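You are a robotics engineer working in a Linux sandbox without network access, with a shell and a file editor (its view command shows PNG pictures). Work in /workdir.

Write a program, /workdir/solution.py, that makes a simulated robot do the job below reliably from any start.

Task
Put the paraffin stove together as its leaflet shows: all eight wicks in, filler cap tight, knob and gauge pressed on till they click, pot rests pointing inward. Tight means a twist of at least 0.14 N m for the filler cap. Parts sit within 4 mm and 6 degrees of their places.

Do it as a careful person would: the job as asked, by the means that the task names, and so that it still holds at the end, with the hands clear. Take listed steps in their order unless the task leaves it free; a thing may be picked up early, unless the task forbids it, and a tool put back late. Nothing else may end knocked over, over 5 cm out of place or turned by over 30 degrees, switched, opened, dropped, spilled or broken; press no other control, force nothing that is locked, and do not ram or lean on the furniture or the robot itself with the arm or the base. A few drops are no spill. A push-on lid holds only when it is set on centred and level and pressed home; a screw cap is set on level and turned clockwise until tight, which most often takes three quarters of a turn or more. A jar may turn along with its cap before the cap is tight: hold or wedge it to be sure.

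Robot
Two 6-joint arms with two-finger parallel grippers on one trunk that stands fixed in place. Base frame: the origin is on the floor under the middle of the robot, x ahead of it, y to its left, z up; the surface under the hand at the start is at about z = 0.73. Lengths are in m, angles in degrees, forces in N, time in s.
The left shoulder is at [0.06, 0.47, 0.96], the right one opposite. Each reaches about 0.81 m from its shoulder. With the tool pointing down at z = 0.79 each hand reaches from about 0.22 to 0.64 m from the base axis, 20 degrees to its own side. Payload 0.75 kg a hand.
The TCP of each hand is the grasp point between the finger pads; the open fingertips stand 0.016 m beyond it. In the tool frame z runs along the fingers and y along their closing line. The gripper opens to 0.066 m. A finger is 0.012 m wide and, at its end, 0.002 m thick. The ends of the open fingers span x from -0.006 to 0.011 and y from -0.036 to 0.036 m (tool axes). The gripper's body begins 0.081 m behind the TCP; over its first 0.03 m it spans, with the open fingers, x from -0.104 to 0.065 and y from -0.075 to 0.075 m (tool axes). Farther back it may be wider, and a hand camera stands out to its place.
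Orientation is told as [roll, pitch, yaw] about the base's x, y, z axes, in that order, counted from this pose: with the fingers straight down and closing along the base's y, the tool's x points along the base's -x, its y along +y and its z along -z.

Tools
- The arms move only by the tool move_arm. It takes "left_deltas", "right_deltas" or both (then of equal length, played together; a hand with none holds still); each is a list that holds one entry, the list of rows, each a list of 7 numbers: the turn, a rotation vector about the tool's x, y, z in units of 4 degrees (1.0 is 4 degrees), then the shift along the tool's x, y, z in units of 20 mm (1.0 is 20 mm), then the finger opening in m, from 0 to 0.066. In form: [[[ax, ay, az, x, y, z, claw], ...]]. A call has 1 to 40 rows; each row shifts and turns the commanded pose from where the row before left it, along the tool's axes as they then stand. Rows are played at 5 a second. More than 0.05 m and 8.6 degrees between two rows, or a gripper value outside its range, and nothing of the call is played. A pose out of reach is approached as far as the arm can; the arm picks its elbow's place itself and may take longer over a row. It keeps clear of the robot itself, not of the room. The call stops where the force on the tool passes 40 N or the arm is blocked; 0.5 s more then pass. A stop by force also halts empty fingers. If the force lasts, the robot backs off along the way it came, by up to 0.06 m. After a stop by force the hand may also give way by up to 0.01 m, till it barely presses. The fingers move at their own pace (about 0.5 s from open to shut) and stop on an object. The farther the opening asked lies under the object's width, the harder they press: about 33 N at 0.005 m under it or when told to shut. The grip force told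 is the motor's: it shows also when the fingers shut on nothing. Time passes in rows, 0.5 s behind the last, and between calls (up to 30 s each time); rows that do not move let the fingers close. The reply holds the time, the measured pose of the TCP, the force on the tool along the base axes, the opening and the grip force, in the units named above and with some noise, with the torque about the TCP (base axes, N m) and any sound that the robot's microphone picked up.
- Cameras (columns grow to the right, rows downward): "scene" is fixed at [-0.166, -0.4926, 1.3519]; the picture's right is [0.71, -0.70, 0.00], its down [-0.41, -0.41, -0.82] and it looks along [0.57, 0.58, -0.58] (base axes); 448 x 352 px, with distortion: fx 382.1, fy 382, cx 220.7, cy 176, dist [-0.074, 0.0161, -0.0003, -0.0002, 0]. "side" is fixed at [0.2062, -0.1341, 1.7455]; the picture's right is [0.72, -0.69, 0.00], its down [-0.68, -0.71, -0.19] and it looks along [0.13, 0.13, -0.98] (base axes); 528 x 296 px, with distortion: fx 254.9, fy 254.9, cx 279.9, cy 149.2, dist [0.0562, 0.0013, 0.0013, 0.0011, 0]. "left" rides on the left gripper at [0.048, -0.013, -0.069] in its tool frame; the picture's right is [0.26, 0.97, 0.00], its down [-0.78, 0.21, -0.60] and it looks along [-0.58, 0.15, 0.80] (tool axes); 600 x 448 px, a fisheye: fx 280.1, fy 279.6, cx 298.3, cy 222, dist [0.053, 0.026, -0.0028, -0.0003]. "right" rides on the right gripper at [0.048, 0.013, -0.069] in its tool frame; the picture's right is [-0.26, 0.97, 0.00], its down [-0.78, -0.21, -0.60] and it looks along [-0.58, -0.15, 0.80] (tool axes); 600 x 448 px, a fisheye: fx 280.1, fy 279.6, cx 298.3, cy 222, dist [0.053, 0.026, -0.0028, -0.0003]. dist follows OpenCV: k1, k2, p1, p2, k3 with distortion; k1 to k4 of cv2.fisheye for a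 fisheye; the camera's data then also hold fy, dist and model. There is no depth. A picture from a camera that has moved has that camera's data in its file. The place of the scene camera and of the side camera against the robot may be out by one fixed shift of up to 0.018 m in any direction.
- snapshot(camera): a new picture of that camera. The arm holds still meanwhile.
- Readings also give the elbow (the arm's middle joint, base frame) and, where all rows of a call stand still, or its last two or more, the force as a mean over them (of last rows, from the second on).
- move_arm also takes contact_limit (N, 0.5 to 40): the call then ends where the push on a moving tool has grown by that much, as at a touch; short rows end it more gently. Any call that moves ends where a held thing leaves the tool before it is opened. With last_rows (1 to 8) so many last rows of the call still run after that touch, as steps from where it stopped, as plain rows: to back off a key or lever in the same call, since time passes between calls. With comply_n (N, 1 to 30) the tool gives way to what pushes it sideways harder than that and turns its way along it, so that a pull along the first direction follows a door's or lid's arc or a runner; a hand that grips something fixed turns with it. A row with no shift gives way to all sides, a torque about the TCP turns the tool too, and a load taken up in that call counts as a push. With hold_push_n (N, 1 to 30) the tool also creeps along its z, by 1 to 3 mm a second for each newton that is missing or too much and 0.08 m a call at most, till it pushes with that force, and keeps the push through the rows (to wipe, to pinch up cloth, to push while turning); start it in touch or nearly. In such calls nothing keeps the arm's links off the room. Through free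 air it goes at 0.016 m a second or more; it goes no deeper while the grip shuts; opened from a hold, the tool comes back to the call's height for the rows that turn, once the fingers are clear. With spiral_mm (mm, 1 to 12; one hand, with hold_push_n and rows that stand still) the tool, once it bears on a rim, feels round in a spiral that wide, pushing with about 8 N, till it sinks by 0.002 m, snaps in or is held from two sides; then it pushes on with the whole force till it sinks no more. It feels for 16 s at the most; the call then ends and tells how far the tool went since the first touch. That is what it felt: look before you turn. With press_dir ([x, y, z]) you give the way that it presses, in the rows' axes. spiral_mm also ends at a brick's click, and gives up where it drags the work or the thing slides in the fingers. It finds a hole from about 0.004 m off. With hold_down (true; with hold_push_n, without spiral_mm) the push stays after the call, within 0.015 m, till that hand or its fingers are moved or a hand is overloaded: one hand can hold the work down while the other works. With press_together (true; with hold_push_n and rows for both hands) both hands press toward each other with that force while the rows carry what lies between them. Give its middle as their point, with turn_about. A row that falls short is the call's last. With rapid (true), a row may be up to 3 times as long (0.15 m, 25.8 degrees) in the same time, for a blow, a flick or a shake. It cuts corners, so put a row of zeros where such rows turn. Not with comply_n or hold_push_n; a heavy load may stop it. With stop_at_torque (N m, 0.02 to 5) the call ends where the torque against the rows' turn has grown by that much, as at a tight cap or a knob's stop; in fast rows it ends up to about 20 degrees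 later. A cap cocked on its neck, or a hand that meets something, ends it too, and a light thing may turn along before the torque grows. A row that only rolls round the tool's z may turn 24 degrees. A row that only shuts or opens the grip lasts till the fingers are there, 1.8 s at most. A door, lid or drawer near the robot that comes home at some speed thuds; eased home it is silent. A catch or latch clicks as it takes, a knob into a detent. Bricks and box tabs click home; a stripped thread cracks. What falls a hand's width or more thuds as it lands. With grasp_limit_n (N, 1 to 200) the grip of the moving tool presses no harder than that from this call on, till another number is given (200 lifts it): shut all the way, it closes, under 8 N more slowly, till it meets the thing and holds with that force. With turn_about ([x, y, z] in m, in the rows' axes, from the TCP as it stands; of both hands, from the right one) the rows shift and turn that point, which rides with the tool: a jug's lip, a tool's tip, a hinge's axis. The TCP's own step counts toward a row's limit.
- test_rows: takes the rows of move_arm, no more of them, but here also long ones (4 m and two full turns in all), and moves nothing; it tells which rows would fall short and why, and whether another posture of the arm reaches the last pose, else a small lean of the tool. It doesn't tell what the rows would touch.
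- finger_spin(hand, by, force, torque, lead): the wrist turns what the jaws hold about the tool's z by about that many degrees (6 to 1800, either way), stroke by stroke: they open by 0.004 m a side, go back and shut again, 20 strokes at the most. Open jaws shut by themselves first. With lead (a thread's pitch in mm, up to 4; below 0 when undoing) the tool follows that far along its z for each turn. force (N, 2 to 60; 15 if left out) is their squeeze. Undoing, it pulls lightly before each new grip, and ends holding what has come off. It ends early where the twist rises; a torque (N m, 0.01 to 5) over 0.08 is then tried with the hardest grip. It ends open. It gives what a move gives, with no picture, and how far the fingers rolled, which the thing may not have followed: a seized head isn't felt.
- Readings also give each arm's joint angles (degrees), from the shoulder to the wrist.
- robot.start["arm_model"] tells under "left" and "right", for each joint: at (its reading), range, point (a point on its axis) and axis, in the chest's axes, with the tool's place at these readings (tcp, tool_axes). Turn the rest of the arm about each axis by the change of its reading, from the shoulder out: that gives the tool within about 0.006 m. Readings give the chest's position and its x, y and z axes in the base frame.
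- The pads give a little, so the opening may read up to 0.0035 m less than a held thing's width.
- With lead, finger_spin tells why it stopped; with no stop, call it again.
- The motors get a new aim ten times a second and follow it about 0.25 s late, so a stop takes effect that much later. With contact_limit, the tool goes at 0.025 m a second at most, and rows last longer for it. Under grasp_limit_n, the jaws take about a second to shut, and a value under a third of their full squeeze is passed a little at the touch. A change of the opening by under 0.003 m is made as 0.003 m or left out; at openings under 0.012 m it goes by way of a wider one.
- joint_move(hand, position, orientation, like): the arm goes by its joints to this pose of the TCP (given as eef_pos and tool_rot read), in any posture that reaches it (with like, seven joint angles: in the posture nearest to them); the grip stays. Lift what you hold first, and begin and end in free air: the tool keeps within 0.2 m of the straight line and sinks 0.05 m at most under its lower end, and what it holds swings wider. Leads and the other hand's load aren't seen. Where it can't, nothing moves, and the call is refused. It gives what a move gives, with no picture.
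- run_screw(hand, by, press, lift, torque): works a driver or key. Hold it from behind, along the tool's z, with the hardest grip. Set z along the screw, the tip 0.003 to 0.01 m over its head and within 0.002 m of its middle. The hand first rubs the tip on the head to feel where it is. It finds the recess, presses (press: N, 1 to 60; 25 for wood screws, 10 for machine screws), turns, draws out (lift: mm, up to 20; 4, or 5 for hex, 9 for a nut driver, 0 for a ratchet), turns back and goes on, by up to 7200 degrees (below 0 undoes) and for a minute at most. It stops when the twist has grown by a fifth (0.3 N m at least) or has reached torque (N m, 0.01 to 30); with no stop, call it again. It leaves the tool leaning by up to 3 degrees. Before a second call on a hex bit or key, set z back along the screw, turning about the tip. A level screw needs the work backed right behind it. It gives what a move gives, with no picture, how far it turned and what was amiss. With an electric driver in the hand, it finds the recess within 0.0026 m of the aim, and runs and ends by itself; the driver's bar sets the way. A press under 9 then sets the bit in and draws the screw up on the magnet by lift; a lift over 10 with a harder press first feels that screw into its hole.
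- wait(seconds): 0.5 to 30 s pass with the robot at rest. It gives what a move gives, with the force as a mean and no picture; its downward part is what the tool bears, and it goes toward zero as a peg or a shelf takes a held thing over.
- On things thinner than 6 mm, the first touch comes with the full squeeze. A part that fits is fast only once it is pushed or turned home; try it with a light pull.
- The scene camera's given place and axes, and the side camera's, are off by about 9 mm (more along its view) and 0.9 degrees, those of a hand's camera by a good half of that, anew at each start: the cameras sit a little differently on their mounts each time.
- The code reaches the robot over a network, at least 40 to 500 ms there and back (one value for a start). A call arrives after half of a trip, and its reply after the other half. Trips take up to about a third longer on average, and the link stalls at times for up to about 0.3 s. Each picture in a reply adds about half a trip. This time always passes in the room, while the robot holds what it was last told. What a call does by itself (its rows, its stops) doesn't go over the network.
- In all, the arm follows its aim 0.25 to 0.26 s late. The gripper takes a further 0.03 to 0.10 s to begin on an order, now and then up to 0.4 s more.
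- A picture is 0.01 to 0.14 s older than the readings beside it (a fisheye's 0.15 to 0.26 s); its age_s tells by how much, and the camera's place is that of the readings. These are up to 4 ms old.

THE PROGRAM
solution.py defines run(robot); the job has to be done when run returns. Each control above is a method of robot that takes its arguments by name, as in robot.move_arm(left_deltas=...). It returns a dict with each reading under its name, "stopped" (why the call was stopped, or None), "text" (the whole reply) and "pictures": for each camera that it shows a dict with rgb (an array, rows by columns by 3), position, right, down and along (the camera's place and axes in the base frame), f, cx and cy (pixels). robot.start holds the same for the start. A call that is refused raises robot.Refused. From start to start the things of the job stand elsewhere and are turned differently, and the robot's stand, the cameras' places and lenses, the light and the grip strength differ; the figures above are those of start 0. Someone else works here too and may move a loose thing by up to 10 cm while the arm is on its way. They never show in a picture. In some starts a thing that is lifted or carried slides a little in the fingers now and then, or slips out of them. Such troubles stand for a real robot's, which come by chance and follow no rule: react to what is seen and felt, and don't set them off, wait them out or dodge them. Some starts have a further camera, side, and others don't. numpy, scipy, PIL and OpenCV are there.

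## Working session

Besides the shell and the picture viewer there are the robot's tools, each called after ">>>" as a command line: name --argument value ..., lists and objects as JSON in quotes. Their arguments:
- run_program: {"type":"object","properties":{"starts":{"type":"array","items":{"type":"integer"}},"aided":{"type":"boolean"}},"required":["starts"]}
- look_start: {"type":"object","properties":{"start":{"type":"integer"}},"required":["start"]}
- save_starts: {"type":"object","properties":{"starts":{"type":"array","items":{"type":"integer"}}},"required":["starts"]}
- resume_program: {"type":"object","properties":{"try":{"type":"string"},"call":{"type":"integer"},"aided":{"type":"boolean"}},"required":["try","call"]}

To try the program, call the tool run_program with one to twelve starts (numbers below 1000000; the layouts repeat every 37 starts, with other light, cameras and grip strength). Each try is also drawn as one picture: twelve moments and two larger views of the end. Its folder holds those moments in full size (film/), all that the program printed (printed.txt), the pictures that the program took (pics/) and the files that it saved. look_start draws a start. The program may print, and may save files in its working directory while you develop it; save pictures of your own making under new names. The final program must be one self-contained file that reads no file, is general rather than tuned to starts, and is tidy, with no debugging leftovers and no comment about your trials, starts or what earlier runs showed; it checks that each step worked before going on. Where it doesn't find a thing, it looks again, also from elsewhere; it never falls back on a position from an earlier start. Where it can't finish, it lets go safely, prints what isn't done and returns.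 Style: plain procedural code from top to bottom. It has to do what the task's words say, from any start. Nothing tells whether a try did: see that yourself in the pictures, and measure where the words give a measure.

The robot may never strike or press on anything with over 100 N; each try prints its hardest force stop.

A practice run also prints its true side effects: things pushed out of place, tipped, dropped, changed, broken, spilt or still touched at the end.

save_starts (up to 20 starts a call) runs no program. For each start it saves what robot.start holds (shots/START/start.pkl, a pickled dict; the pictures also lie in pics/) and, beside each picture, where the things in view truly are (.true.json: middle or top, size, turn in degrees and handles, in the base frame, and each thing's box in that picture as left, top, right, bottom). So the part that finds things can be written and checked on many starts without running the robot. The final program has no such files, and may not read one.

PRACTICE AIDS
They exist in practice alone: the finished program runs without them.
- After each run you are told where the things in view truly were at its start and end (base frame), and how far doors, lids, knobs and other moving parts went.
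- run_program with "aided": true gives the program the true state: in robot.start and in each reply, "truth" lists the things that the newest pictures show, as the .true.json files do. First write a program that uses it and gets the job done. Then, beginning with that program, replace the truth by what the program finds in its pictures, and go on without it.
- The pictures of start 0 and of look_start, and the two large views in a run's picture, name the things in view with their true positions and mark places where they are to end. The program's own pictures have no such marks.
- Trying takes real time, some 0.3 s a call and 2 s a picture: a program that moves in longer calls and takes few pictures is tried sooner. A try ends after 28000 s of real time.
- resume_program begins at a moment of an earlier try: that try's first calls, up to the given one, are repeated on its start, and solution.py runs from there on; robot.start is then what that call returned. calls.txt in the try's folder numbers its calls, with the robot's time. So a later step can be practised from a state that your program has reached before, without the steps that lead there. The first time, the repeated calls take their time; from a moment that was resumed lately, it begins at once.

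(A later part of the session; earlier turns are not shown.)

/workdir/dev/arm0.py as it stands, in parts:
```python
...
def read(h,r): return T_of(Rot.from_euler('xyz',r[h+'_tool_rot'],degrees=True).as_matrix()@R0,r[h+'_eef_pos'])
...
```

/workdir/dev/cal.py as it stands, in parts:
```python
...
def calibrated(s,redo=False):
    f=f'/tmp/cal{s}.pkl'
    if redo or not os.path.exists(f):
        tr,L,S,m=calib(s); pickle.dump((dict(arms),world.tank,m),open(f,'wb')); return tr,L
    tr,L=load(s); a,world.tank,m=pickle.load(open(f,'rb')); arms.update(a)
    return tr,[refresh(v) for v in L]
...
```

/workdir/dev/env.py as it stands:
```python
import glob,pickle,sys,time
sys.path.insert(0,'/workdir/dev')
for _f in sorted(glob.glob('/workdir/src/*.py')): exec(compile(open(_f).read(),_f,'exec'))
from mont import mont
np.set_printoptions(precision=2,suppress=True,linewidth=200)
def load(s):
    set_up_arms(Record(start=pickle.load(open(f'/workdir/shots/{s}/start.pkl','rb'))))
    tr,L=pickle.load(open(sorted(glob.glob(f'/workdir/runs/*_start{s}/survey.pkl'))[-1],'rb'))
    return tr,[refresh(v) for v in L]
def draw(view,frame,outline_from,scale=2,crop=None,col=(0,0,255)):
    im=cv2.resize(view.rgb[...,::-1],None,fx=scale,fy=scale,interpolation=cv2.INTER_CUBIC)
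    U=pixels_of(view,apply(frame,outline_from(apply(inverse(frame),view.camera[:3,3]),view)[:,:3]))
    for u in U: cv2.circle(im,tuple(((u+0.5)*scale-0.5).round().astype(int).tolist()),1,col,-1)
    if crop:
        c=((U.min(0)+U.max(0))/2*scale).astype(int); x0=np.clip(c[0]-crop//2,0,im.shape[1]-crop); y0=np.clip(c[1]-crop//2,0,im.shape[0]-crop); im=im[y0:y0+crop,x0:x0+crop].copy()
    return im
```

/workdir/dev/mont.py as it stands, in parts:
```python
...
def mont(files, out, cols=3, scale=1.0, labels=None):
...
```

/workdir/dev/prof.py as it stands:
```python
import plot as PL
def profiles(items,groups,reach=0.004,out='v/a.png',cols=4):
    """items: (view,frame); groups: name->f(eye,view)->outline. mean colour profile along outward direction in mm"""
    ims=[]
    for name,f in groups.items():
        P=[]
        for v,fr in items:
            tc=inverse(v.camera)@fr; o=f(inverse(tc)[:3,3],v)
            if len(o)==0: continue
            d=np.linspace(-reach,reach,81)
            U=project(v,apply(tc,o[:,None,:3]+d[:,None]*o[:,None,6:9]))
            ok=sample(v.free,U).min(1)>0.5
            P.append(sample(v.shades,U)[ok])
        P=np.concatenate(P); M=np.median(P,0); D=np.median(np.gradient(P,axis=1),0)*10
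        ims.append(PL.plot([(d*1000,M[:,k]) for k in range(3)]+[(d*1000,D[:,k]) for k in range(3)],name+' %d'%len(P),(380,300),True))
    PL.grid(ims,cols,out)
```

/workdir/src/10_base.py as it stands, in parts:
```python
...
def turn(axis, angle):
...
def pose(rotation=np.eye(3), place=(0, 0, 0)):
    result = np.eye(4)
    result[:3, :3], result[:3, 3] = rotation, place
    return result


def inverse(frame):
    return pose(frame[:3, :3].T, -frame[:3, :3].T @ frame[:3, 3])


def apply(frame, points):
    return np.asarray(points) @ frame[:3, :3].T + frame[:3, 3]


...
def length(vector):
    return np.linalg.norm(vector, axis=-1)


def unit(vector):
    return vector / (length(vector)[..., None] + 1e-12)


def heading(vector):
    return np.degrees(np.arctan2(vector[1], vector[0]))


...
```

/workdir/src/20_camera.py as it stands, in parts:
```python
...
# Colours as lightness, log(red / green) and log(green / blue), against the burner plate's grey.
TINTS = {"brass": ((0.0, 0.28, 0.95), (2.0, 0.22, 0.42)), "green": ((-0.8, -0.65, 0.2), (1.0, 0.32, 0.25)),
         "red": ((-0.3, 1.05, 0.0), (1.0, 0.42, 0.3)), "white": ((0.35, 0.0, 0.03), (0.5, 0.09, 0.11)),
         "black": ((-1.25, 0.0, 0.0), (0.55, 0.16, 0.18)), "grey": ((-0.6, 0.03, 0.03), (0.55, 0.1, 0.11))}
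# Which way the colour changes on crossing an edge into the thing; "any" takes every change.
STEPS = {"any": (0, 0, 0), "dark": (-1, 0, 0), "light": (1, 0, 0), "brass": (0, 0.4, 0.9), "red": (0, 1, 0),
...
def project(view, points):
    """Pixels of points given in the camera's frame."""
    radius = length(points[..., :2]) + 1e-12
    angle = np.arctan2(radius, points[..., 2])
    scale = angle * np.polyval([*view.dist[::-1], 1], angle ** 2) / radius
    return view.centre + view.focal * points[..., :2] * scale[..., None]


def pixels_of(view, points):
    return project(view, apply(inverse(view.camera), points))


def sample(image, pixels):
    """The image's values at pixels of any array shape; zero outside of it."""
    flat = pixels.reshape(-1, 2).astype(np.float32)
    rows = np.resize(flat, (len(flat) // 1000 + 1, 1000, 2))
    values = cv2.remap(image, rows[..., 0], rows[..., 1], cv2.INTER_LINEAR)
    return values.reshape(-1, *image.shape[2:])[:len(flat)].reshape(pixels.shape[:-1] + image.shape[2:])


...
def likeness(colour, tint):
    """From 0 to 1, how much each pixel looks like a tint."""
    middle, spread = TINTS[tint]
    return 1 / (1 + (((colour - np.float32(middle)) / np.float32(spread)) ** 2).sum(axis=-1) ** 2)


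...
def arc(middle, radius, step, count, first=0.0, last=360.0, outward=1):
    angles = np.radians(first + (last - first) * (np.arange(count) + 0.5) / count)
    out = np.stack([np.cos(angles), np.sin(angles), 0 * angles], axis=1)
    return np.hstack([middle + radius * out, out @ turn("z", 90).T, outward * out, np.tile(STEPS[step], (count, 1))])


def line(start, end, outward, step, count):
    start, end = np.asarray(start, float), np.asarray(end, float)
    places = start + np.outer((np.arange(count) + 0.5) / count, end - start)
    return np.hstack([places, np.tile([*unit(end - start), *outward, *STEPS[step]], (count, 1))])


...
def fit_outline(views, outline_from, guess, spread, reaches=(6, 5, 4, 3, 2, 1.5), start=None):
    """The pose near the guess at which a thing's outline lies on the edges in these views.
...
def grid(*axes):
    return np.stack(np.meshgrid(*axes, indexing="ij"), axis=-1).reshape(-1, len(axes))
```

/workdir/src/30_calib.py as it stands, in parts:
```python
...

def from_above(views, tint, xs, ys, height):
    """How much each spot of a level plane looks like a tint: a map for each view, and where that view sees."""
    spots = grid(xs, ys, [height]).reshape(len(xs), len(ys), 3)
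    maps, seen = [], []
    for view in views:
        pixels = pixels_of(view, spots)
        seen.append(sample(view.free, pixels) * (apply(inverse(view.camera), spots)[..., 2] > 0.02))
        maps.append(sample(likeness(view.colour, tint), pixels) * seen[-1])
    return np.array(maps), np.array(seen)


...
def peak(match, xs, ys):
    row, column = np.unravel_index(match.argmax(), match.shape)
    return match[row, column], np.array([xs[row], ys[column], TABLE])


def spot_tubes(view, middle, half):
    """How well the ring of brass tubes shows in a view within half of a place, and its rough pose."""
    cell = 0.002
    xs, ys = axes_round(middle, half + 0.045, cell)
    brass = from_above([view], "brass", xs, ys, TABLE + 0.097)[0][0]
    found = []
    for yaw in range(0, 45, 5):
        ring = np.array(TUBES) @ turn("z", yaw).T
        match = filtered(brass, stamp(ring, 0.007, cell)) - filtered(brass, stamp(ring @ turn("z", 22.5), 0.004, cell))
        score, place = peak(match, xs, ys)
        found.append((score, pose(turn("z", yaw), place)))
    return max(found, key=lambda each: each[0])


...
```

View /workdir/v/a.png

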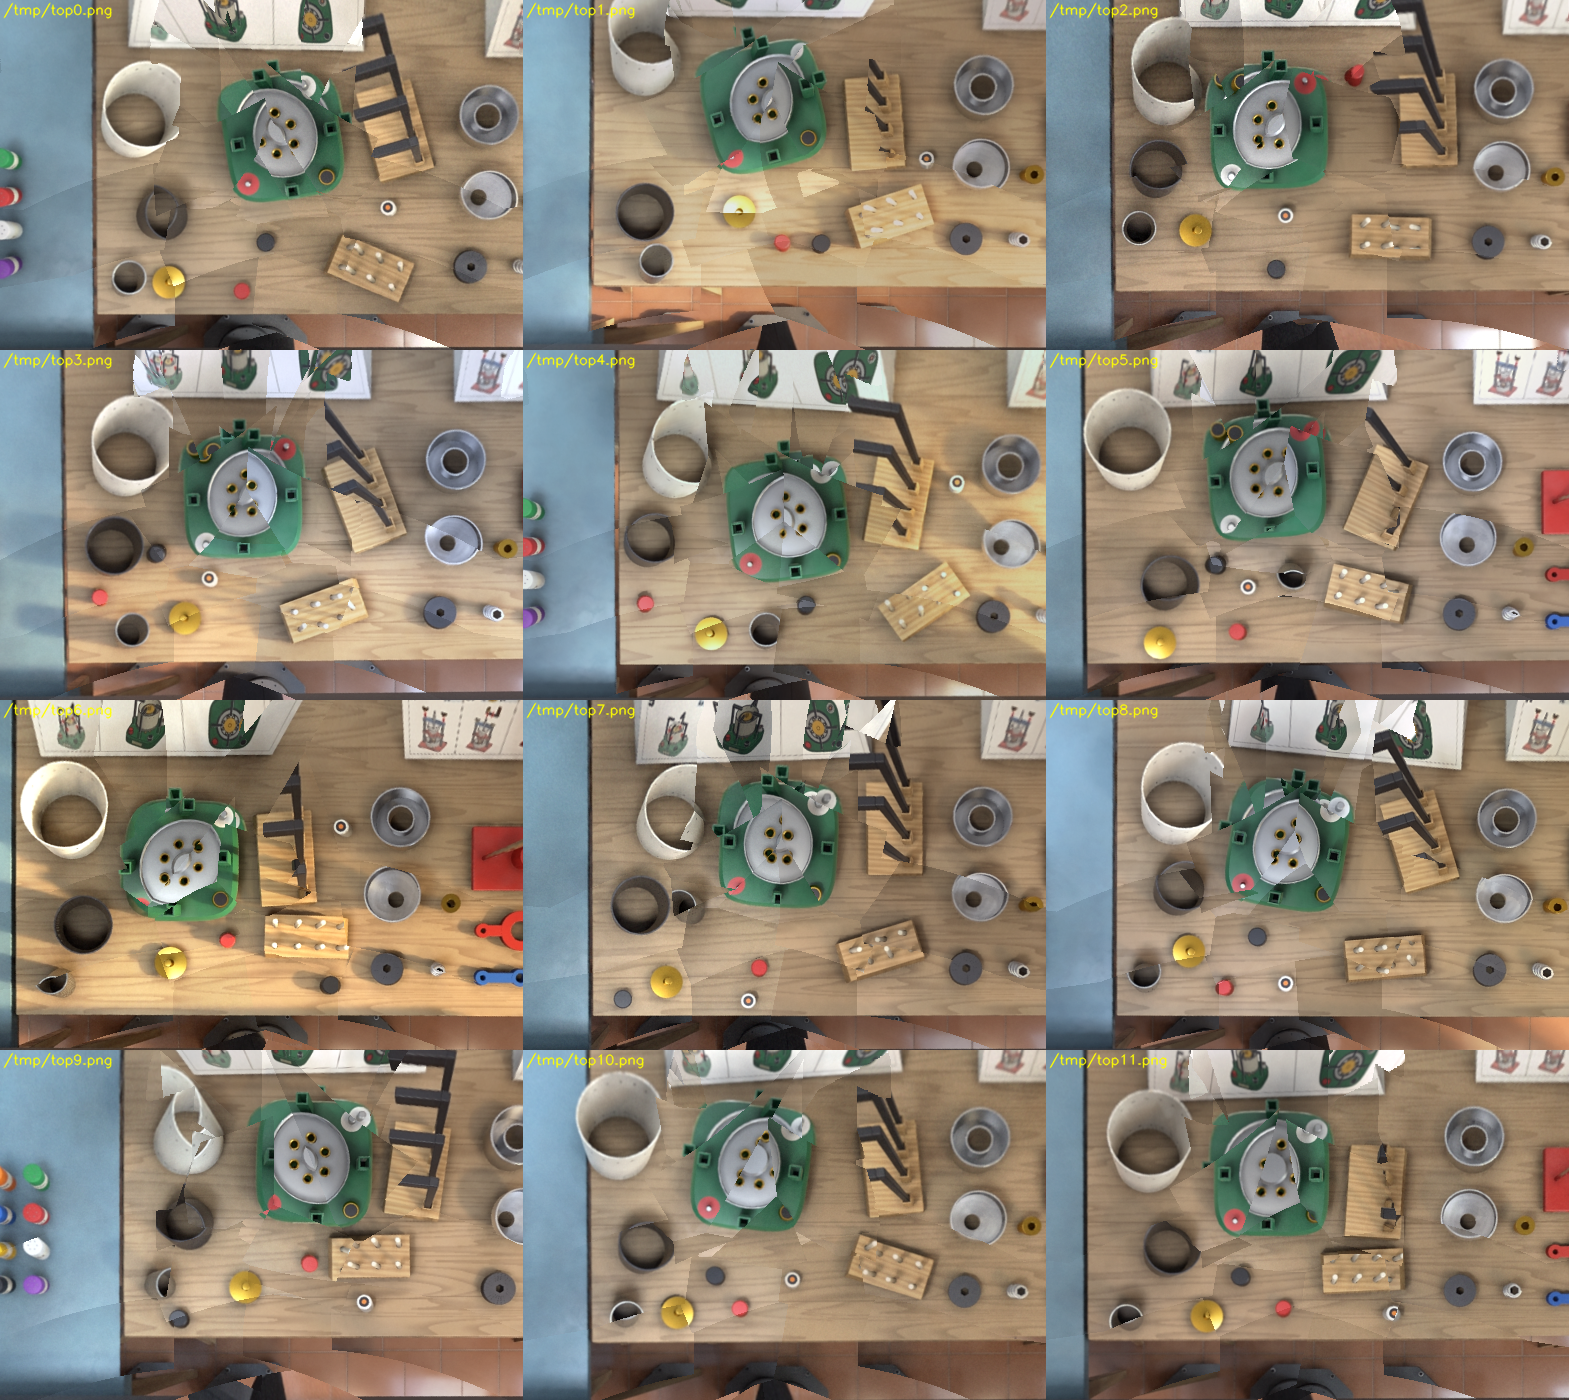

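```bash
cd /workdir && cat >> dev/cal.py <<'EOF'
def zoom(v,p,half=0.03,size=200,up=True):
    """perspective re-render centred on world point p, upright"""
    e=v.camera[:3,3]; z=unit(np.asarray(p)-e); x=unit(np.cross(z,[0,0,1.])); y=np.cross(z,x); a=np.linspace(-half,half,size)
    P=np.asarray(p)+a[None,:,None]*x+a[:,None,None]*y; U=pixels_of(v,P).astype(np.float32)
    return cv2.remap(np.clip(v.rgb/arms[v.hand].grey*135,0,255).astype(np.uint8),U[...,0],U[...,1],cv2.INTER_CUBIC)[...,::-1].copy()
def seeing(V,p): 
    return [v for v in V if sample(v.free,pixels_of(v,np.array([p])))[0]>0.5 and apply(inverse(v.camera),p)[2]>0]
def tilt(v,p): return np.degrees(np.arccos(unit(v.camera[:3,3]-p)[2]))
EOF
cat > dev/t1.py <<'EOF'
exec(open('/workdir/dev/cal.py').read())
tr,L=calibrated(8)
def px(c,r): return np.array([0.80-(r-700)*0.0018,0.46-(c-1046)*0.0018,TABLE+0.01])
ims=[];lab=[]
for n,p,h in (('cap',px(1257,936),0.03),('knob',px(1224,987),0.03),('gauge',px(1285,983),0.03),('spr',px(1188,950),0.04),('inner',px(1144,974)+[0,0,0.03],0.06),('wick',px(1386,957)+[0,0,0.02],0.08),('rest',px(1415,840)+[0,0,0.07],0.11)):
    V=sorted(seeing(L,p),key=lambda v:tilt(v,p)); V=[V[int(k)] for k in np.linspace(0,len(V)-1,6)]
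    ims+=[zoom(v,p,h,230) for v in V]; lab+=['%s %d d%.2f'%(n,tilt(v,p),length(v.camera[:3,3]-p)) for v in V]
mont(ims,'v/a.png',6,1,lab)
EOF
python dev/t1.py
```

```text
(no output)
```

View /workdir/v/a.png

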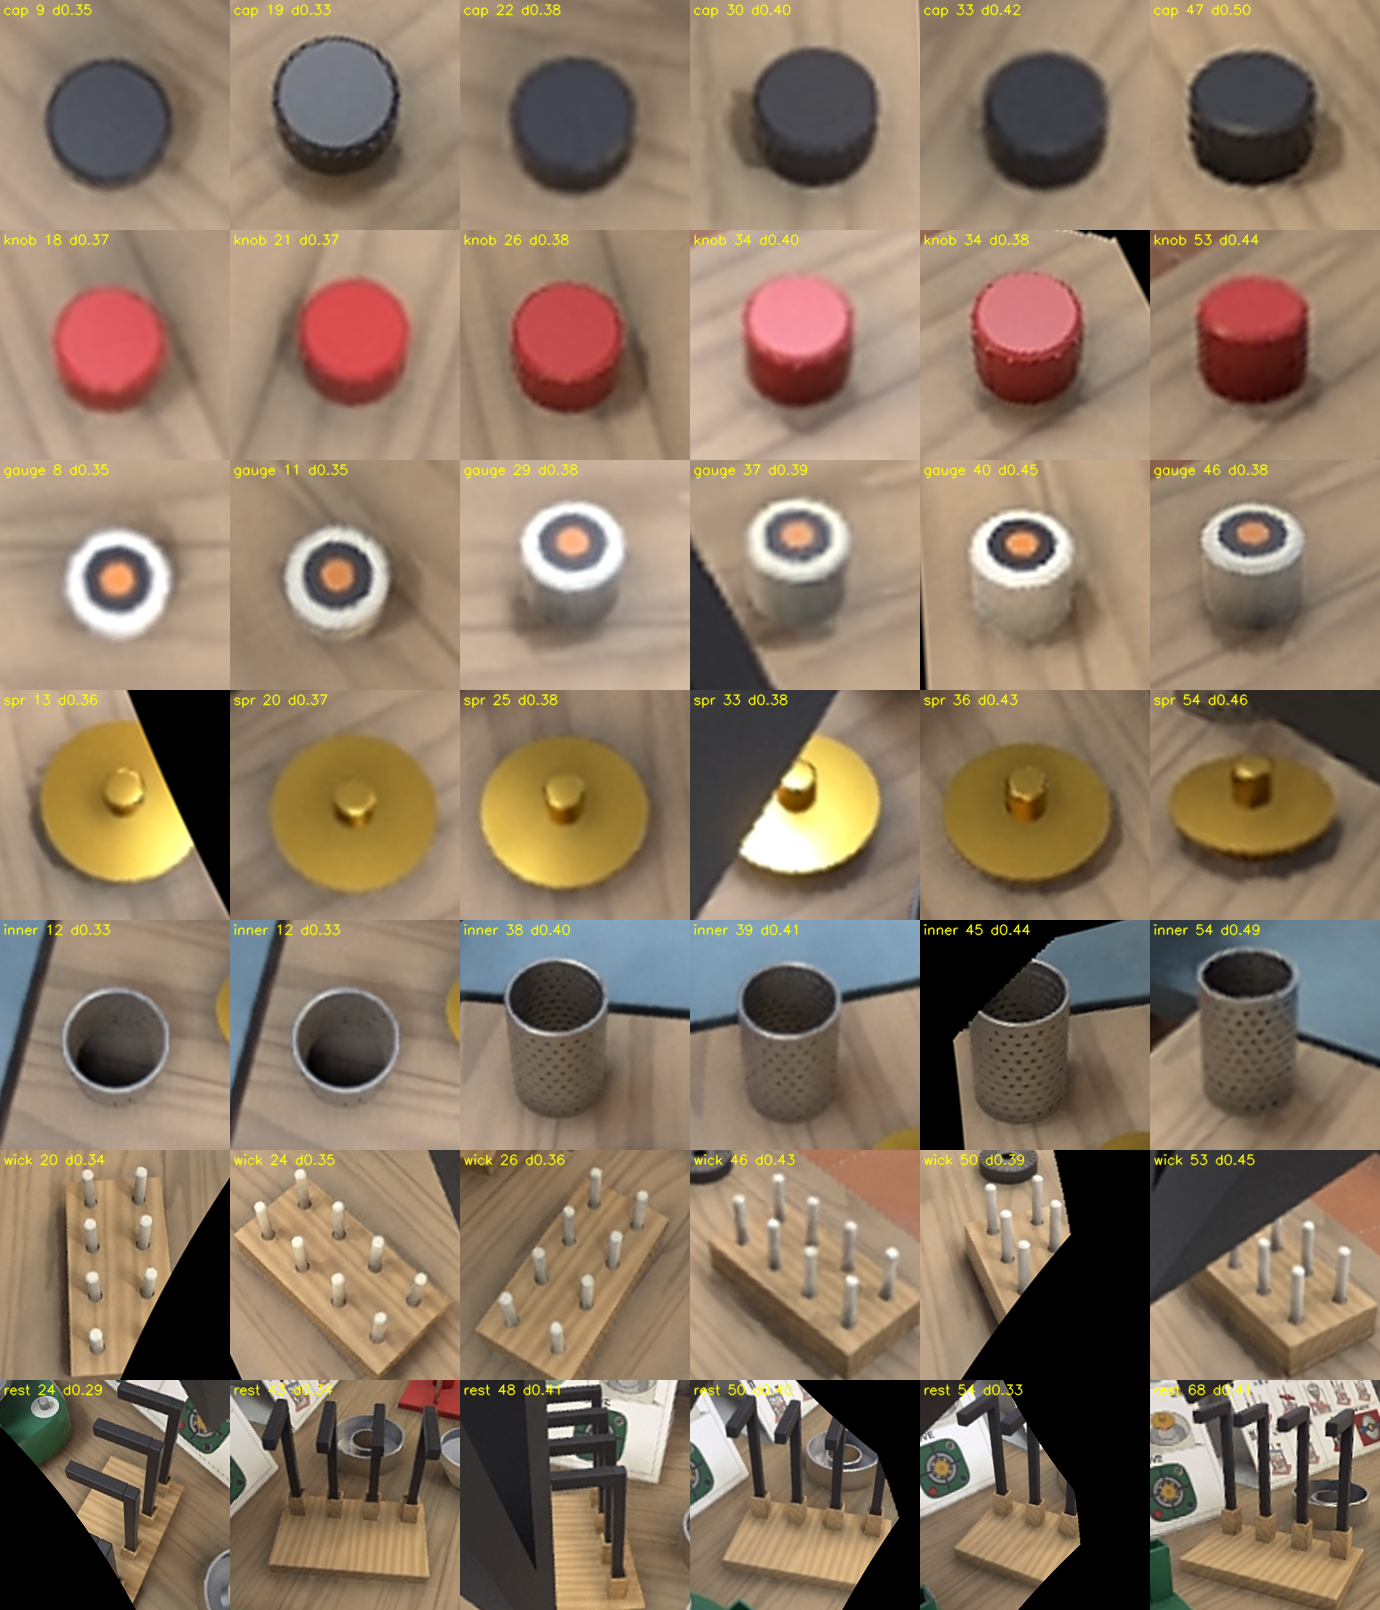

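```bash
cd /workdir && python - <<'EOF'
s=open('src/30_calib.py').read()
a=s.index('def from_above'); b=s.index('def spot_tubes')
s=s[:a]+s[b:]
s=s.replace('''    brass = from_above([view], "brass", xs, ys, TABLE + 0.097)[0][0]
''','''    brass = np.multiply(*from_above(view, likeness(view.colour, "brass"), xs, ys, TABLE + 0.097))
''').replace('''    cell = 0.002
    xs, ys = axes_round(middle, half + 0.045, cell)''','''    xs, ys = axes_round(middle, half + 0.045)''').replace('stamp(ring, 0.007, cell)','stamp(ring, 0.007)').replace('0.004, cell)','0.004)')
s=s.replace('''        score, place = peak(match, xs, ys)''','''        score, place = peaks(match, xs, ys)[0]''')
open('src/30_calib.py','w').write(s)
s=open('src/20_camera.py').read()
s+='''

# ---------------------------------------------------------------- searching level planes

CELL = 0.002


def axes_round(middle, half):
    return [np.arange(m - h, m + h, CELL) for m, h in zip(middle[:2], np.broadcast_to(half, 2))]


def from_above(view, image, xs, ys, height):
    """An image of a view laid out on a level plane, and where the view sees that plane well."""
    spots = apply(inverse(view.camera), grid(xs, ys, [height]).reshape(len(xs), len(ys), 3)).astype(np.float32)
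    pixels = project(view, spots)
    steep = length(spots) < 1.9 * (view.camera[2, 3] - height)
    return sample(image, pixels), sample(view.free, pixels) * (steep & (spots[..., 2] > 0))


def stamp(spots, radius):
    """A filter kernel that takes the mean over discs round these spots."""
    size = int(np.ceil((np.abs(spots[:, :2]).max() + radius) / CELL))
    cells = grid(*[np.arange(-size, size + 1) * CELL] * 2)
    inside = np.clip((radius - length(cells[:, None] - spots[:, :2]).min(axis=1)) / CELL + 0.5, 0, 1)
    return (inside / inside.sum()).reshape(2 * size + 1, -1).astype(np.float32)


def filtered(image, kernel):
    return cv2.filter2D(image.astype(np.float32), -1, kernel.astype(np.float32), borderType=cv2.BORDER_CONSTANT)


def peaks(match, xs, ys, count=1):
    """The highest peaks of a map, each with its place on the table."""
    rows, columns = np.nonzero(match == ndimage.maximum_filter(match, 7))
    return [(match[rows[k], columns[k]], np.array([xs[rows[k]], ys[columns[k]], TABLE]))
            for k in np.argsort(-match[rows, columns])[:count]]


def ring_match(views, xs, ys, radius, height):
    """How well the edges in these views agree on a level circle round each spot of a plane."""
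    edges, seen = 0, 0.5
    for view in views:
        shades, free = from_above(view, view.shades, xs, ys, height)
        slope = np.gradient(shades, axis=0) + 1j * np.gradient(shades, axis=1)
        doubled = (slope ** 2).sum(axis=2)
        edges, seen = edges + free * doubled / (np.abs(doubled) + 0.004), seen + free
    steps = np.arange(-round(radius / CELL) - 1, round(radius / CELL) + 2) * CELL
    spots = steps[:, None] + 1j * steps
    ring = np.clip(1 - np.abs(np.abs(spots) - radius) / CELL, 0, 1)
    ring = ring * np.exp(2j * np.angle(spots)) / ring.sum()
    return filtered(edges.real / seen, ring.real) + filtered(edges.imag / seen, ring.imag)


def mean_likeness(views, tint, xs, ys, height):
    """How much each spot of a plane looks like a tint in all the views that see it."""
    maps, seen = np.array([from_above(view, likeness(view.colour, tint), xs, ys, height) for view in views]).swapaxes(0, 1)
    return ((np.sqrt(np.maximum(maps, 0)) * seen).sum(axis=0) / (seen.sum(axis=0) + 0.3)) ** 2
'''
s=s.replace("    scale = angle * np.polyval([*view.dist[::-1], 1], angle ** 2) / radius\n","    scale = angle * (1 + sum(float(k) * (angle * angle) ** n for n, k in enumerate(view.dist, 1))) / radius\n")
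open('src/20_camera.py','w').write(s)
EOF
cat > src/40_parts.py <<'EOF'


# ---------------------------------------------------------------- the parts
# A part's frame has the origin under its middle; a pot rest's is under its post, with x along its bar.

SHAPES = {"cap": Record(radius=0.016, height=0.016, wall=0, tint="black"),
          "gauge": Record(radius=0.013, height=0.022, wall=0, tint="white"),
          "knob": Record(radius=0.014, height=0.021, wall=0, tint="red"),
          "wick": Record(radius=0.004, height=0.062, wall=0, tint="white"),
          "inner sleeve": Record(radius=0.0255, height=0.074, wall=0.002, tint="grey"),
          "outer sleeve": Record(radius=0.0445, height=0.068, wall=0.002, tint="black"),
          "heat shield": Record(radius=0.0605, height=0.088, wall=0.002, tint="white"),
          "flame spreader": Record(radius=0.029, height=0.012, wall=0, tint="brass")}
EOF
cat > dev/t1.py <<'EOF'
exec(open('/workdir/dev/cal.py').read())
for s in map(int,sys.argv[1:]):
    tr,L=calibrated(s); V=[v for v in L if v.tag!='fing']
    xs,ys=axes_round([0.47,0],[0.3,0.46]); t0=time.time(); out={}
    for k,sh in SHAPES.items():
        if k=='wick': continue
        P=peaks(ring_match(V,xs,ys,sh.radius,TABLE+sh.height),xs,ys,4); out[k]=P
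        T=[t for t in tr if t['name']==k]
        print(s,k[:6],' '.join('%.2f(%.3f,%.3f)'%(m,*p[:2]) for m,p in P),T[0]['centre'][:2] if T else '')
    print('t',time.time()-t0); pickle.dump(out,open(f'/tmp/cand{s}.pkl','wb'))
EOF
python dev/t1.py 1 6 8
```

```text
1 cap 0.68(0.360,-0.076) 0.63(0.362,-0.006) 0.36(0.512,-0.270) 0.31(0.642,-0.376) 
1 gauge 0.72(0.362,-0.006) 0.64(0.510,-0.266) 0.46(0.362,-0.074) 0.28(0.370,-0.430) 
1 knob 0.74(0.362,-0.006) 0.65(0.512,-0.266) 0.56(0.362,-0.074) 0.29(0.764,-0.422) 
1 inner  0.62(0.314,0.226) 0.26(0.482,-0.332) 0.21(0.346,-0.274) 0.20(0.426,0.248) [0.308, 0.228]
1 outer  0.61(0.410,0.246) 0.45(0.490,-0.342) 0.20(0.606,-0.326) 0.20(0.322,0.248) [0.403, 0.249]
1 heat s 0.59(0.692,0.242) 0.46(0.604,0.030) 0.18(0.626,-0.004) 0.16(0.394,0.210) [0.685, 0.244]
1 flame  0.73(0.418,0.070) 0.66(0.370,-0.338) 0.31(0.642,-0.372) 0.24(0.522,-0.156) [0.412, 0.073]
t 2.6871001720428467
6 cap 0.71(0.366,0.050) 0.69(0.286,-0.132) 0.41(0.382,-0.406) 0.38(0.300,-0.396) 
6 gauge 0.81(0.368,0.052) 0.54(0.568,-0.158) 0.43(0.286,-0.132) 0.42(0.714,0.068) 
6 knob 0.83(0.366,0.050) 0.58(0.568,-0.158) 0.53(0.286,-0.132) 0.42(0.380,-0.398) 
6 inner  0.57(0.288,0.348) 0.25(0.390,-0.436) 0.23(0.370,-0.390) 0.22(0.718,0.060) [0.287, 0.352]
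6 outer  0.72(0.390,0.306) 0.43(0.436,-0.242) 0.29(0.564,0.320) 0.28(0.554,0.322) [0.388, 0.308]
6 heat s 0.75(0.576,0.334) 0.48(0.510,0.136) 0.19(0.564,0.314) 0.18(0.668,0.060) [0.573, 0.333]
6 flame  0.78(0.326,0.152) 0.72(0.314,-0.236) 0.32(0.580,-0.268) 0.28(0.482,-0.418) [0.325, 0.154]
t 2.5080041885375977
8 cap 0.65(0.280,0.140) 0.64(0.372,0.080) 0.41(0.286,0.030) 0.34(0.706,-0.192) 
8 gauge 0.83(0.282,0.138) 0.81(0.288,0.030) 0.49(0.372,0.080) 0.43(0.698,-0.188) 
8 knob 0.83(0.280,0.138) 0.76(0.288,0.030) 0.63(0.372,0.080) 0.44(0.700,-0.188) 
8 inner  0.53(0.298,0.280) 0.26(0.300,-0.274) 0.23(0.206,-0.268) 0.22(0.422,-0.332) [0.298, 0.284]
8 outer  0.66(0.456,0.222) 0.50(0.434,-0.344) 0.28(0.690,-0.206) 0.20(0.556,-0.354) [0.456, 0.226]
8 heat s 0.74(0.602,0.228) 0.47(0.536,0.026) 0.16(0.554,0.058) 0.16(0.656,-0.168) [0.6, 0.232]
8 flame  0.80(0.346,0.202) 0.64(0.314,-0.340) 0.29(0.300,0.278) 0.25(0.740,-0.058) [0.346, 0.206]
t 2.4345743656158447
```

```bash
cd /workdir && cat >> src/40_parts.py <<'EOF'


def seeing(views, point):
    return [view for view in views if apply(inverse(view.camera), point)[2] > 0
            and sample(view.free, pixels_of(view, point[None]))[0] > 0.5
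            and length(view.camera[:3, 3] - point) < 1.9 * (view.camera[2, 3] - point[2])]


def colour_at(views, points):
    """The median colour of these points in the views that see them."""
    colours = [sample(view.colour, pixels)[sample(view.free, pixels) > 0.5]
               for view in views for pixels in [pixels_of(view, points)]]
    return np.median(np.concatenate(colours + [[[0, 0, 0]]]), axis=0)
EOF
cat > dev/t1.py <<'EOF'
exec(open('/workdir/dev/cal.py').read())
for s in map(int,sys.argv[1:]):
    tr,L=calibrated(s); V=[v for v in L if v.tag!='fing']
    xs,ys=axes_round([0.47,0],[0.3,0.46]); out={}
    for k,sh in SHAPES.items():
        if k=='wick': continue
        P=peaks(ring_match(V,xs,ys,sh.radius,TABLE+sh.height),xs,ys,4)
        r,z=(sh.radius-0.001,sh.height-0.012) if sh.wall else (0.82*sh.radius,sh.height)
        out[k]=[(m,p,colour_at(seeing(V,p+[0,0,z]),arc(p+[0,0,z],r,'any',16)[:,:3])) for m,p in P]
    pickle.dump(out,open(f'/tmp/cand{s}.pkl','wb'))
EOF
python dev/t1.py 0 1 2 3 4 5 & python dev/t1.py 6 7 8 9 10 11; wait; python - <<'EOF'
import pickle,numpy as np
np.set_printoptions(precision=2,suppress=True,linewidth=200)
for k in ('cap','inner sleeve','outer sleeve','heat shield','flame spreader'):
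  print(k)
  for s in range(12):
    o=pickle.load(open(f'/tmp/cand{s}.pkl','rb'))[k]
    print(' ',s,' '.join('%.2f %s'%(m,c) for m,p,c in o[:4 if k=='cap' else 2]))
EOF
```

```text
cap
  0 0.69 [-0.43  0.   -0.04] 0.67 [-0.17  0.78  0.06] 0.41 [0.38 0.04 0.08] 0.37 [ 0.21 -0.09  0.13]
  1 0.68 [-0.39  0.07  0.  ] 0.63 [-0.04  0.64  0.13] 0.36 [0.12 0.06 0.07] 0.31 [-0.62  0.14  0.16]
  2 0.67 [-0.39  0.02 -0.03] 0.62 [-0.21  0.75  0.08] 0.43 [0.23 0.03 0.05] 0.30 [0.14 0.1  0.04]
  3 0.62 [-0.01  0.81  0.11] 0.59 [-0.48  0.01 -0.06] 0.49 [0.51 0.04 0.06] 0.39 [-0.45 -0.11  0.02]
  4 0.66 [-0.52  0.01 -0.04] 0.62 [-0.23  0.8   0.06] 0.36 [-0.55 -0.08  0.12] 0.33 [ 0.08  0.06 -0.05]
  5 0.67 [-0.48 -0.02 -0.09] 0.66 [-0.07  0.76  0.02] 0.44 [-0.1  -0.26 -0.48] 0.43 [0.35 0.03 0.04]
  6 0.71 [-0.14  0.92  0.2 ] 0.69 [-0.57  0.06  0.04] 0.41 [-0.18  0.91  0.25] 0.38 [-0.02 -0.04 -0.28]
  7 0.70 [-0.15  0.75  0.04] 0.65 [-0.54  0.01 -0.05] 0.42 [0.28 0.07 0.06] 0.36 [-0.65 -0.1   0.09]
  8 0.65 [-0.19  0.8   0.04] 0.64 [-0.47 -0.01 -0.06] 0.41 [0.25 0.03 0.05] 0.34 [-0.55 -0.1   0.1 ]
  9 0.69 [-0.2   0.82  0.07] 0.60 [-0.46  0.01 -0.06] 0.40 [0.41 0.04 0.06] 0.33 [-0.04 -0.24 -0.  ]
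  10 0.70 [-0.14  0.76  0.07] 0.70 [-0.48  0.   -0.04] 0.47 [0.31 0.04 0.05] 0.30 [ 0.08 -0.09  0.07]
  11 0.67 [-0.55  0.01 -0.04] 0.65 [-0.23  0.77  0.07] 0.40 [0.27 0.04 0.05] 0.39 [-0.12 -0.11 -0.27]
inner sleeve
  0 0.54 [-0.36  0.04  0.06] 0.25 [0.02 0.13 0.18]
  1 0.62 [-0.22  0.09  0.1 ] 0.26 [ 0.24  0.02 -0.01]
  2 0.60 [-0.31  0.04  0.04] 0.27 [0.29 0.   0.  ]
  3 0.67 [-0.04  0.1   0.08] 0.26 [ 0.33 -0.01 -0.04]
  4 0.68 [-0.32  0.1   0.11] 0.32 [-0.09  0.14  0.18]
  5 0.67 [-0.25  0.05  0.05] 0.25 [-0.06  0.19  0.17]
  6 0.57 [-0.37  0.15  0.23] 0.25 [-0.18  0.25  0.28]
  7 0.68 [-0.39  0.09  0.09] 0.25 [ 0.25  0.   -0.01]
  8 0.53 [-0.35  0.08  0.06] 0.26 [-0.07  0.13  0.2 ]
  9 0.64 [-0.18  0.06  0.05] 0.33 [-0.04  0.11  0.18]
  10 0.61 [-0.37  0.06  0.07] 0.24 [-0.23  0.01  0.06]
  11 0.58 [-0.38  0.07  0.07] 0.25 [ 0.27  0.   -0.02]
outer sleeve
  0 0.61 [-0.75  0.08  0.06] 0.51 [-0.07  0.09  0.12]
  1 0.61 [-0.6   0.09  0.04] 0.45 [-0.06  0.07  0.06]
  2 0.63 [-0.77  0.07  0.02] 0.49 [-0.09  0.06  0.08]
  3 0.62 [-0.61  0.09  0.01] 0.51 [-0.01  0.05  0.01]
  4 0.64 [-0.77  0.1   0.06] 0.49 [0.03 0.12 0.17]
  5 0.67 [-0.76  0.08  0.03] 0.51 [-0.02  0.04  0.02]
  6 0.72 [-0.84  0.17  0.18] 0.43 [-0.03  0.1   0.1 ]
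  7 0.66 [-0.91  0.09  0.05] 0.45 [-0.07  0.09  0.07]
  8 0.66 [-0.83  0.1   0.06] 0.50 [-0.05  0.08  0.1 ]
  9 0.67 [-0.69  0.08  0.04] 0.28 [0.01 0.06 0.05]
  10 0.63 [-0.76  0.08  0.04] 0.45 [-0.08  0.07  0.07]
  11 0.69 [-0.8   0.09  0.05] 0.46 [-0.1   0.05  0.05]
heat shield
  0 0.77 [0.47 0.02 0.08] 0.47 [ 0.04 -0.01 -0.  ]
  1 0.59 [0.43 0.02 0.03] 0.46 [ 0.06 -0.01  0.01]
  2 0.71 [0.42 0.02 0.06] 0.47 [ 0.06 -0.01 -0.01]
  3 0.74 [0.52 0.02 0.03] 0.50 [ 0.14 -0.06 -0.03]
  4 0.60 [0.34 0.01 0.09] 0.45 [ 0.02 -0.02 -0.  ]
  5 0.71 [0.42 0.02 0.06] 0.48 [ 0.08 -0.03 -0.01]
  6 0.75 [0.69 0.04 0.12] 0.48 [ 0.01 -0.01  0.  ]
  7 0.65 [0.34 0.03 0.08] 0.45 [ 0.02 -0.01  0.  ]
  8 0.74 [0.36 0.03 0.08] 0.47 [ 0.07 -0.02 -0.01]
  9 0.68 [0.4  0.   0.04] 0.49 [ 0.05 -0.01 -0.01]
  10 0.72 [0.39 0.02 0.07] 0.47 [ 0.04 -0.02  0.  ]
  11 0.65 [0.38 0.03 0.08] 0.45 [-0.   -0.01 -0.  ]
flame spreader
  0 0.75 [-0.11  0.22  0.83] 0.63 [-0.22  0.   -0.01]
  1 0.73 [-0.07  0.19  0.78] 0.66 [-0.36  0.04 -0.01]
  2 0.76 [-0.19  0.23  0.86] 0.66 [-0.38 -0.   -0.06]
  3 0.75 [0.07 0.17 0.72] 0.71 [-0.2  -0.04 -0.12]
  4 0.78 [0.01 0.19 0.76] 0.66 [-0.4   0.05  0.01]
  5 0.76 [-0.14  0.2   0.76] 0.66 [-0.32 -0.02 -0.09]
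  6 0.78 [0.   0.21 0.86] 0.72 [-0.58  0.05  0.  ]
  7 0.77 [-0.12  0.22  0.86] 0.64 [-0.42  0.02 -0.04]
  8 0.80 [-0.19  0.21  0.82] 0.64 [-0.33  0.04  0.01]
  9 0.82 [-0.12  0.21  0.83] 0.52 [-0.32  0.03 -0.03]
  10 0.80 [-0.15  0.21  0.82] 0.61 [-0.44  0.01 -0.02]
  11 0.80 [-0.12  0.22  0.83] 0.66 [-0.39  0.   -0.05]
```

```bash
cd /workdir && python - <<'EOF'
s=open('src/20_camera.py').read()
a=s.index('TINTS = {'); b=s.index('# Which way the colour')
s=s[:a]+'''TINTS = {"brass": ((-0.1, 0.22, 0.85), (2.0, 0.2, 0.38)), "green": ((-0.3, -0.45, 0.2), (1.0, 0.26, 0.25)),
         "red": ((-0.15, 0.85, 0.08), (1.0, 0.4, 0.3)), "white": ((0.45, 0.03, 0.06), (0.4, 0.1, 0.12)),
         "black": ((-0.6, 0.02, -0.03), (0.5, 0.13, 0.16)), "soot": ((-0.75, 0.09, 0.05), (0.4, 0.16, 0.2)),
         "steel": ((-0.28, 0.08, 0.08), (0.5, 0.16, 0.24)), "orange": ((0.2, 0.45, 0.35), (0.7, 0.28, 0.3))}
'''+s[b:]
open('src/20_camera.py','w').write(s)
s=open('src/40_parts.py').read()
s=s.replace('wall=0.002, tint="grey"','wall=0.002, tint="steel"').replace('wall=0.002, tint="black"','wall=0.002, tint="soot"')
s+='''

def round_outline(kind):
    """A function that gives the edges of an upright round part as they show from a place in its frame."""
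    shape = SHAPES[kind]

    def outline_from(eye, view):
        facing, top, count = heading(eye), [0, 0, shape.height], int(16 + 400 * shape.radius)
        half = np.degrees(np.arccos(min(1, shape.radius / length(eye[:2]))))
        edges = [arc(top, shape.radius, "any", count, facing + half, facing + 360 - half)]
        if half > 20:
            edges.append(arc([0, 0, 0], shape.radius, "any", count // 2, facing - half, facing + half))
            for out in (turn("z", facing + half)[:, 0], turn("z", facing - half)[:, 0]):
                edges.append(line(shape.radius * out, shape.radius * out + top, out, "any", int(200 * shape.height)))
        return np.concatenate(edges)

    return outline_from


def looks_like(kind, views, frame):
    shape = SHAPES[kind]
    radius, height = (shape.radius - 0.001, shape.height - 0.012) if shape.wall else (0.82 * shape.radius, shape.height)
    score = likeness(colour_at(views, apply(frame, arc([0, 0, height], radius, "any", 16)[:, :3])), shape.tint)
    if kind == "gauge":
        score = min(score, likeness(colour_at(views, apply(frame, [[0, 0, height]])), "orange"))
    return score


def spot_round(kind, views, middle, half):
    """The rough pose of a round part that stands on the table within half of a place, or None."""
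    shape = SHAPES[kind]
    xs, ys = axes_round(middle, np.add(half, shape.radius + 0.005))
    found = []
    for match, place in peaks(ring_match(views, xs, ys, shape.radius, TABLE + shape.height), xs, ys, 6):
        colour = looks_like(kind, seeing(views, place + [0, 0, shape.height]), pose(place=place))
        if match > 0.3 and colour > 0.3:
            found.append((match * np.sqrt(colour), pose(place=place)))
    return max(found, key=lambda each: each[0])[1] if found else None
'''
open('src/40_parts.py','w').write(s)
EOF
cat > dev/t1.py <<'EOF'
exec(open('/workdir/dev/cal.py').read())
for s in map(int,sys.argv[1:]):
    tr,L=calibrated(s,True); V=[v for v in L if v.tag!='fing']; out={}; txt=''
    for k,sh in SHAPES.items():
        if k=='wick': continue
        P=spot_round(k,V,[0.47,0],[0.26,0.42])
        if P is None: print(s,k,'NONE'); continue
        W=seeing(V,P[:3,3]+[0,0,sh.height]); f=fit_outline(W,round_outline(k),P,[0.01,0.01,0.01,0.003,0.003,0.0001],(3,2,1.5,1.5))
        out[k]=f.pose; txt+=' %s %.2f/%d'%(k[:5],f.share,len(W))
    print(s,txt); pickle.dump(out,open(f'/tmp/parts{s}.pkl','wb'))
EOF
python dev/t1.py 0 1 2 3 4 5 & python dev/t1.py 6 7 8 9 10 11; wait
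cat > dev/t2.py <<'EOF'
exec(open('/workdir/dev/cal.py').read()); exec(open('/workdir/dev/prof.py').read())
import plot as PL
I={k:[] for k in SHAPES}
for s in (0,2,4,5,7,8,10):
    tr,L=calibrated(s); o=pickle.load(open(f'/tmp/parts{s}.pkl','rb'))
    for k,P in o.items(): I[k]+=[(v,P) for v in seeing(L,P[:3,3]+[0,0,SHAPES[k].height]) if v.tag!='fing' and tilt(v,P[:3,3])>18]
rows=[]
for k,sh in SHAPES.items():
    if k=='wick': continue
    ring=lambda z,a,b: (lambda e,v: arc(np.array([0,0,z]),sh.radius,'any',6,heading(e)+a,heading(e)+b))
    G={k[:5]+' top far':ring(sh.height,150,210),'top side':lambda e,v:np.concatenate([ring(sh.height,88,98)(e,v),ring(sh.height,-98,-88)(e,v)]),'top near':ring(sh.height,-30,30),'bottom near':ring(0,-30,30)}
    profiles(I[k],G,0.007,'/tmp/p.png'); rows.append(cv2.resize(cv2.imread('/tmp/p.png'),None,fx=1,fy=0.75,interpolation=cv2.INTER_AREA))
cv2.imwrite('v/a.png',np.vstack(rows))
EOF
python dev/t2.py
```

```text
6  cap 0.88/4 gauge 0.62/13 knob 0.77/11 inner 0.64/6 outer 0.60/12 heat  0.83/11 flame 0.54/8
7  cap 0.82/5 gauge 0.56/8 knob 0.86/9 inner 0.73/11 outer 0.42/10 heat  0.85/14 flame 0.59/6
8  cap 0.74/10 gauge 0.71/10 knob 0.94/7 inner 0.63/4 outer 0.53/12 heat  0.92/13 flame 0.70/8
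9  cap 0.59/5 gauge 0.71/8 knob 0.82/12 inner 0.56/6 outer 0.43/9 heat  0.77/11 flame 0.68/10
10  cap 0.74/11 gauge 0.78/13 knob 0.81/9 inner 0.36/6 outer 0.40/12 heat  0.84/11 flame 0.49/6
11  cap 0.76/11 gauge 0.74/6 knob 0.80/9 inner 0.60/7 outer 0.48/12 heat  0.89/14 flame 0.61/8
0  cap 0.78/10 gauge 0.83/12 knob 0.87/8 inner 0.65/5 outer 0.47/9 heat  0.95/12 flame 0.53/6
1  cap 0.87/8 gauge 0.72/12 knob 0.82/9 inner 0.61/5 outer 0.48/8 heat  0.83/11 flame 0.58/11
2  cap 0.67/10 gauge 0.69/14 knob 0.78/15 inner 0.53/8 outer 0.48/11 heat  0.85/13 flame 0.64/9
3  cap 0.81/13 gauge 0.77/11 knob 0.69/8 inner 0.53/5 outer 0.35/11 heat  0.84/12 flame 0.47/8
4  cap 0.72/9 gauge 0.57/12 knob 0.77/8 inner 0.70/10 outer 0.45/11 heat  0.82/13 flame 0.66/6
5  cap 0.83/9 gauge 0.72/11 knob 0.86/8 inner 0.66/12 outer 0.49/8 heat  0.93/11 flame 0.57/5
```

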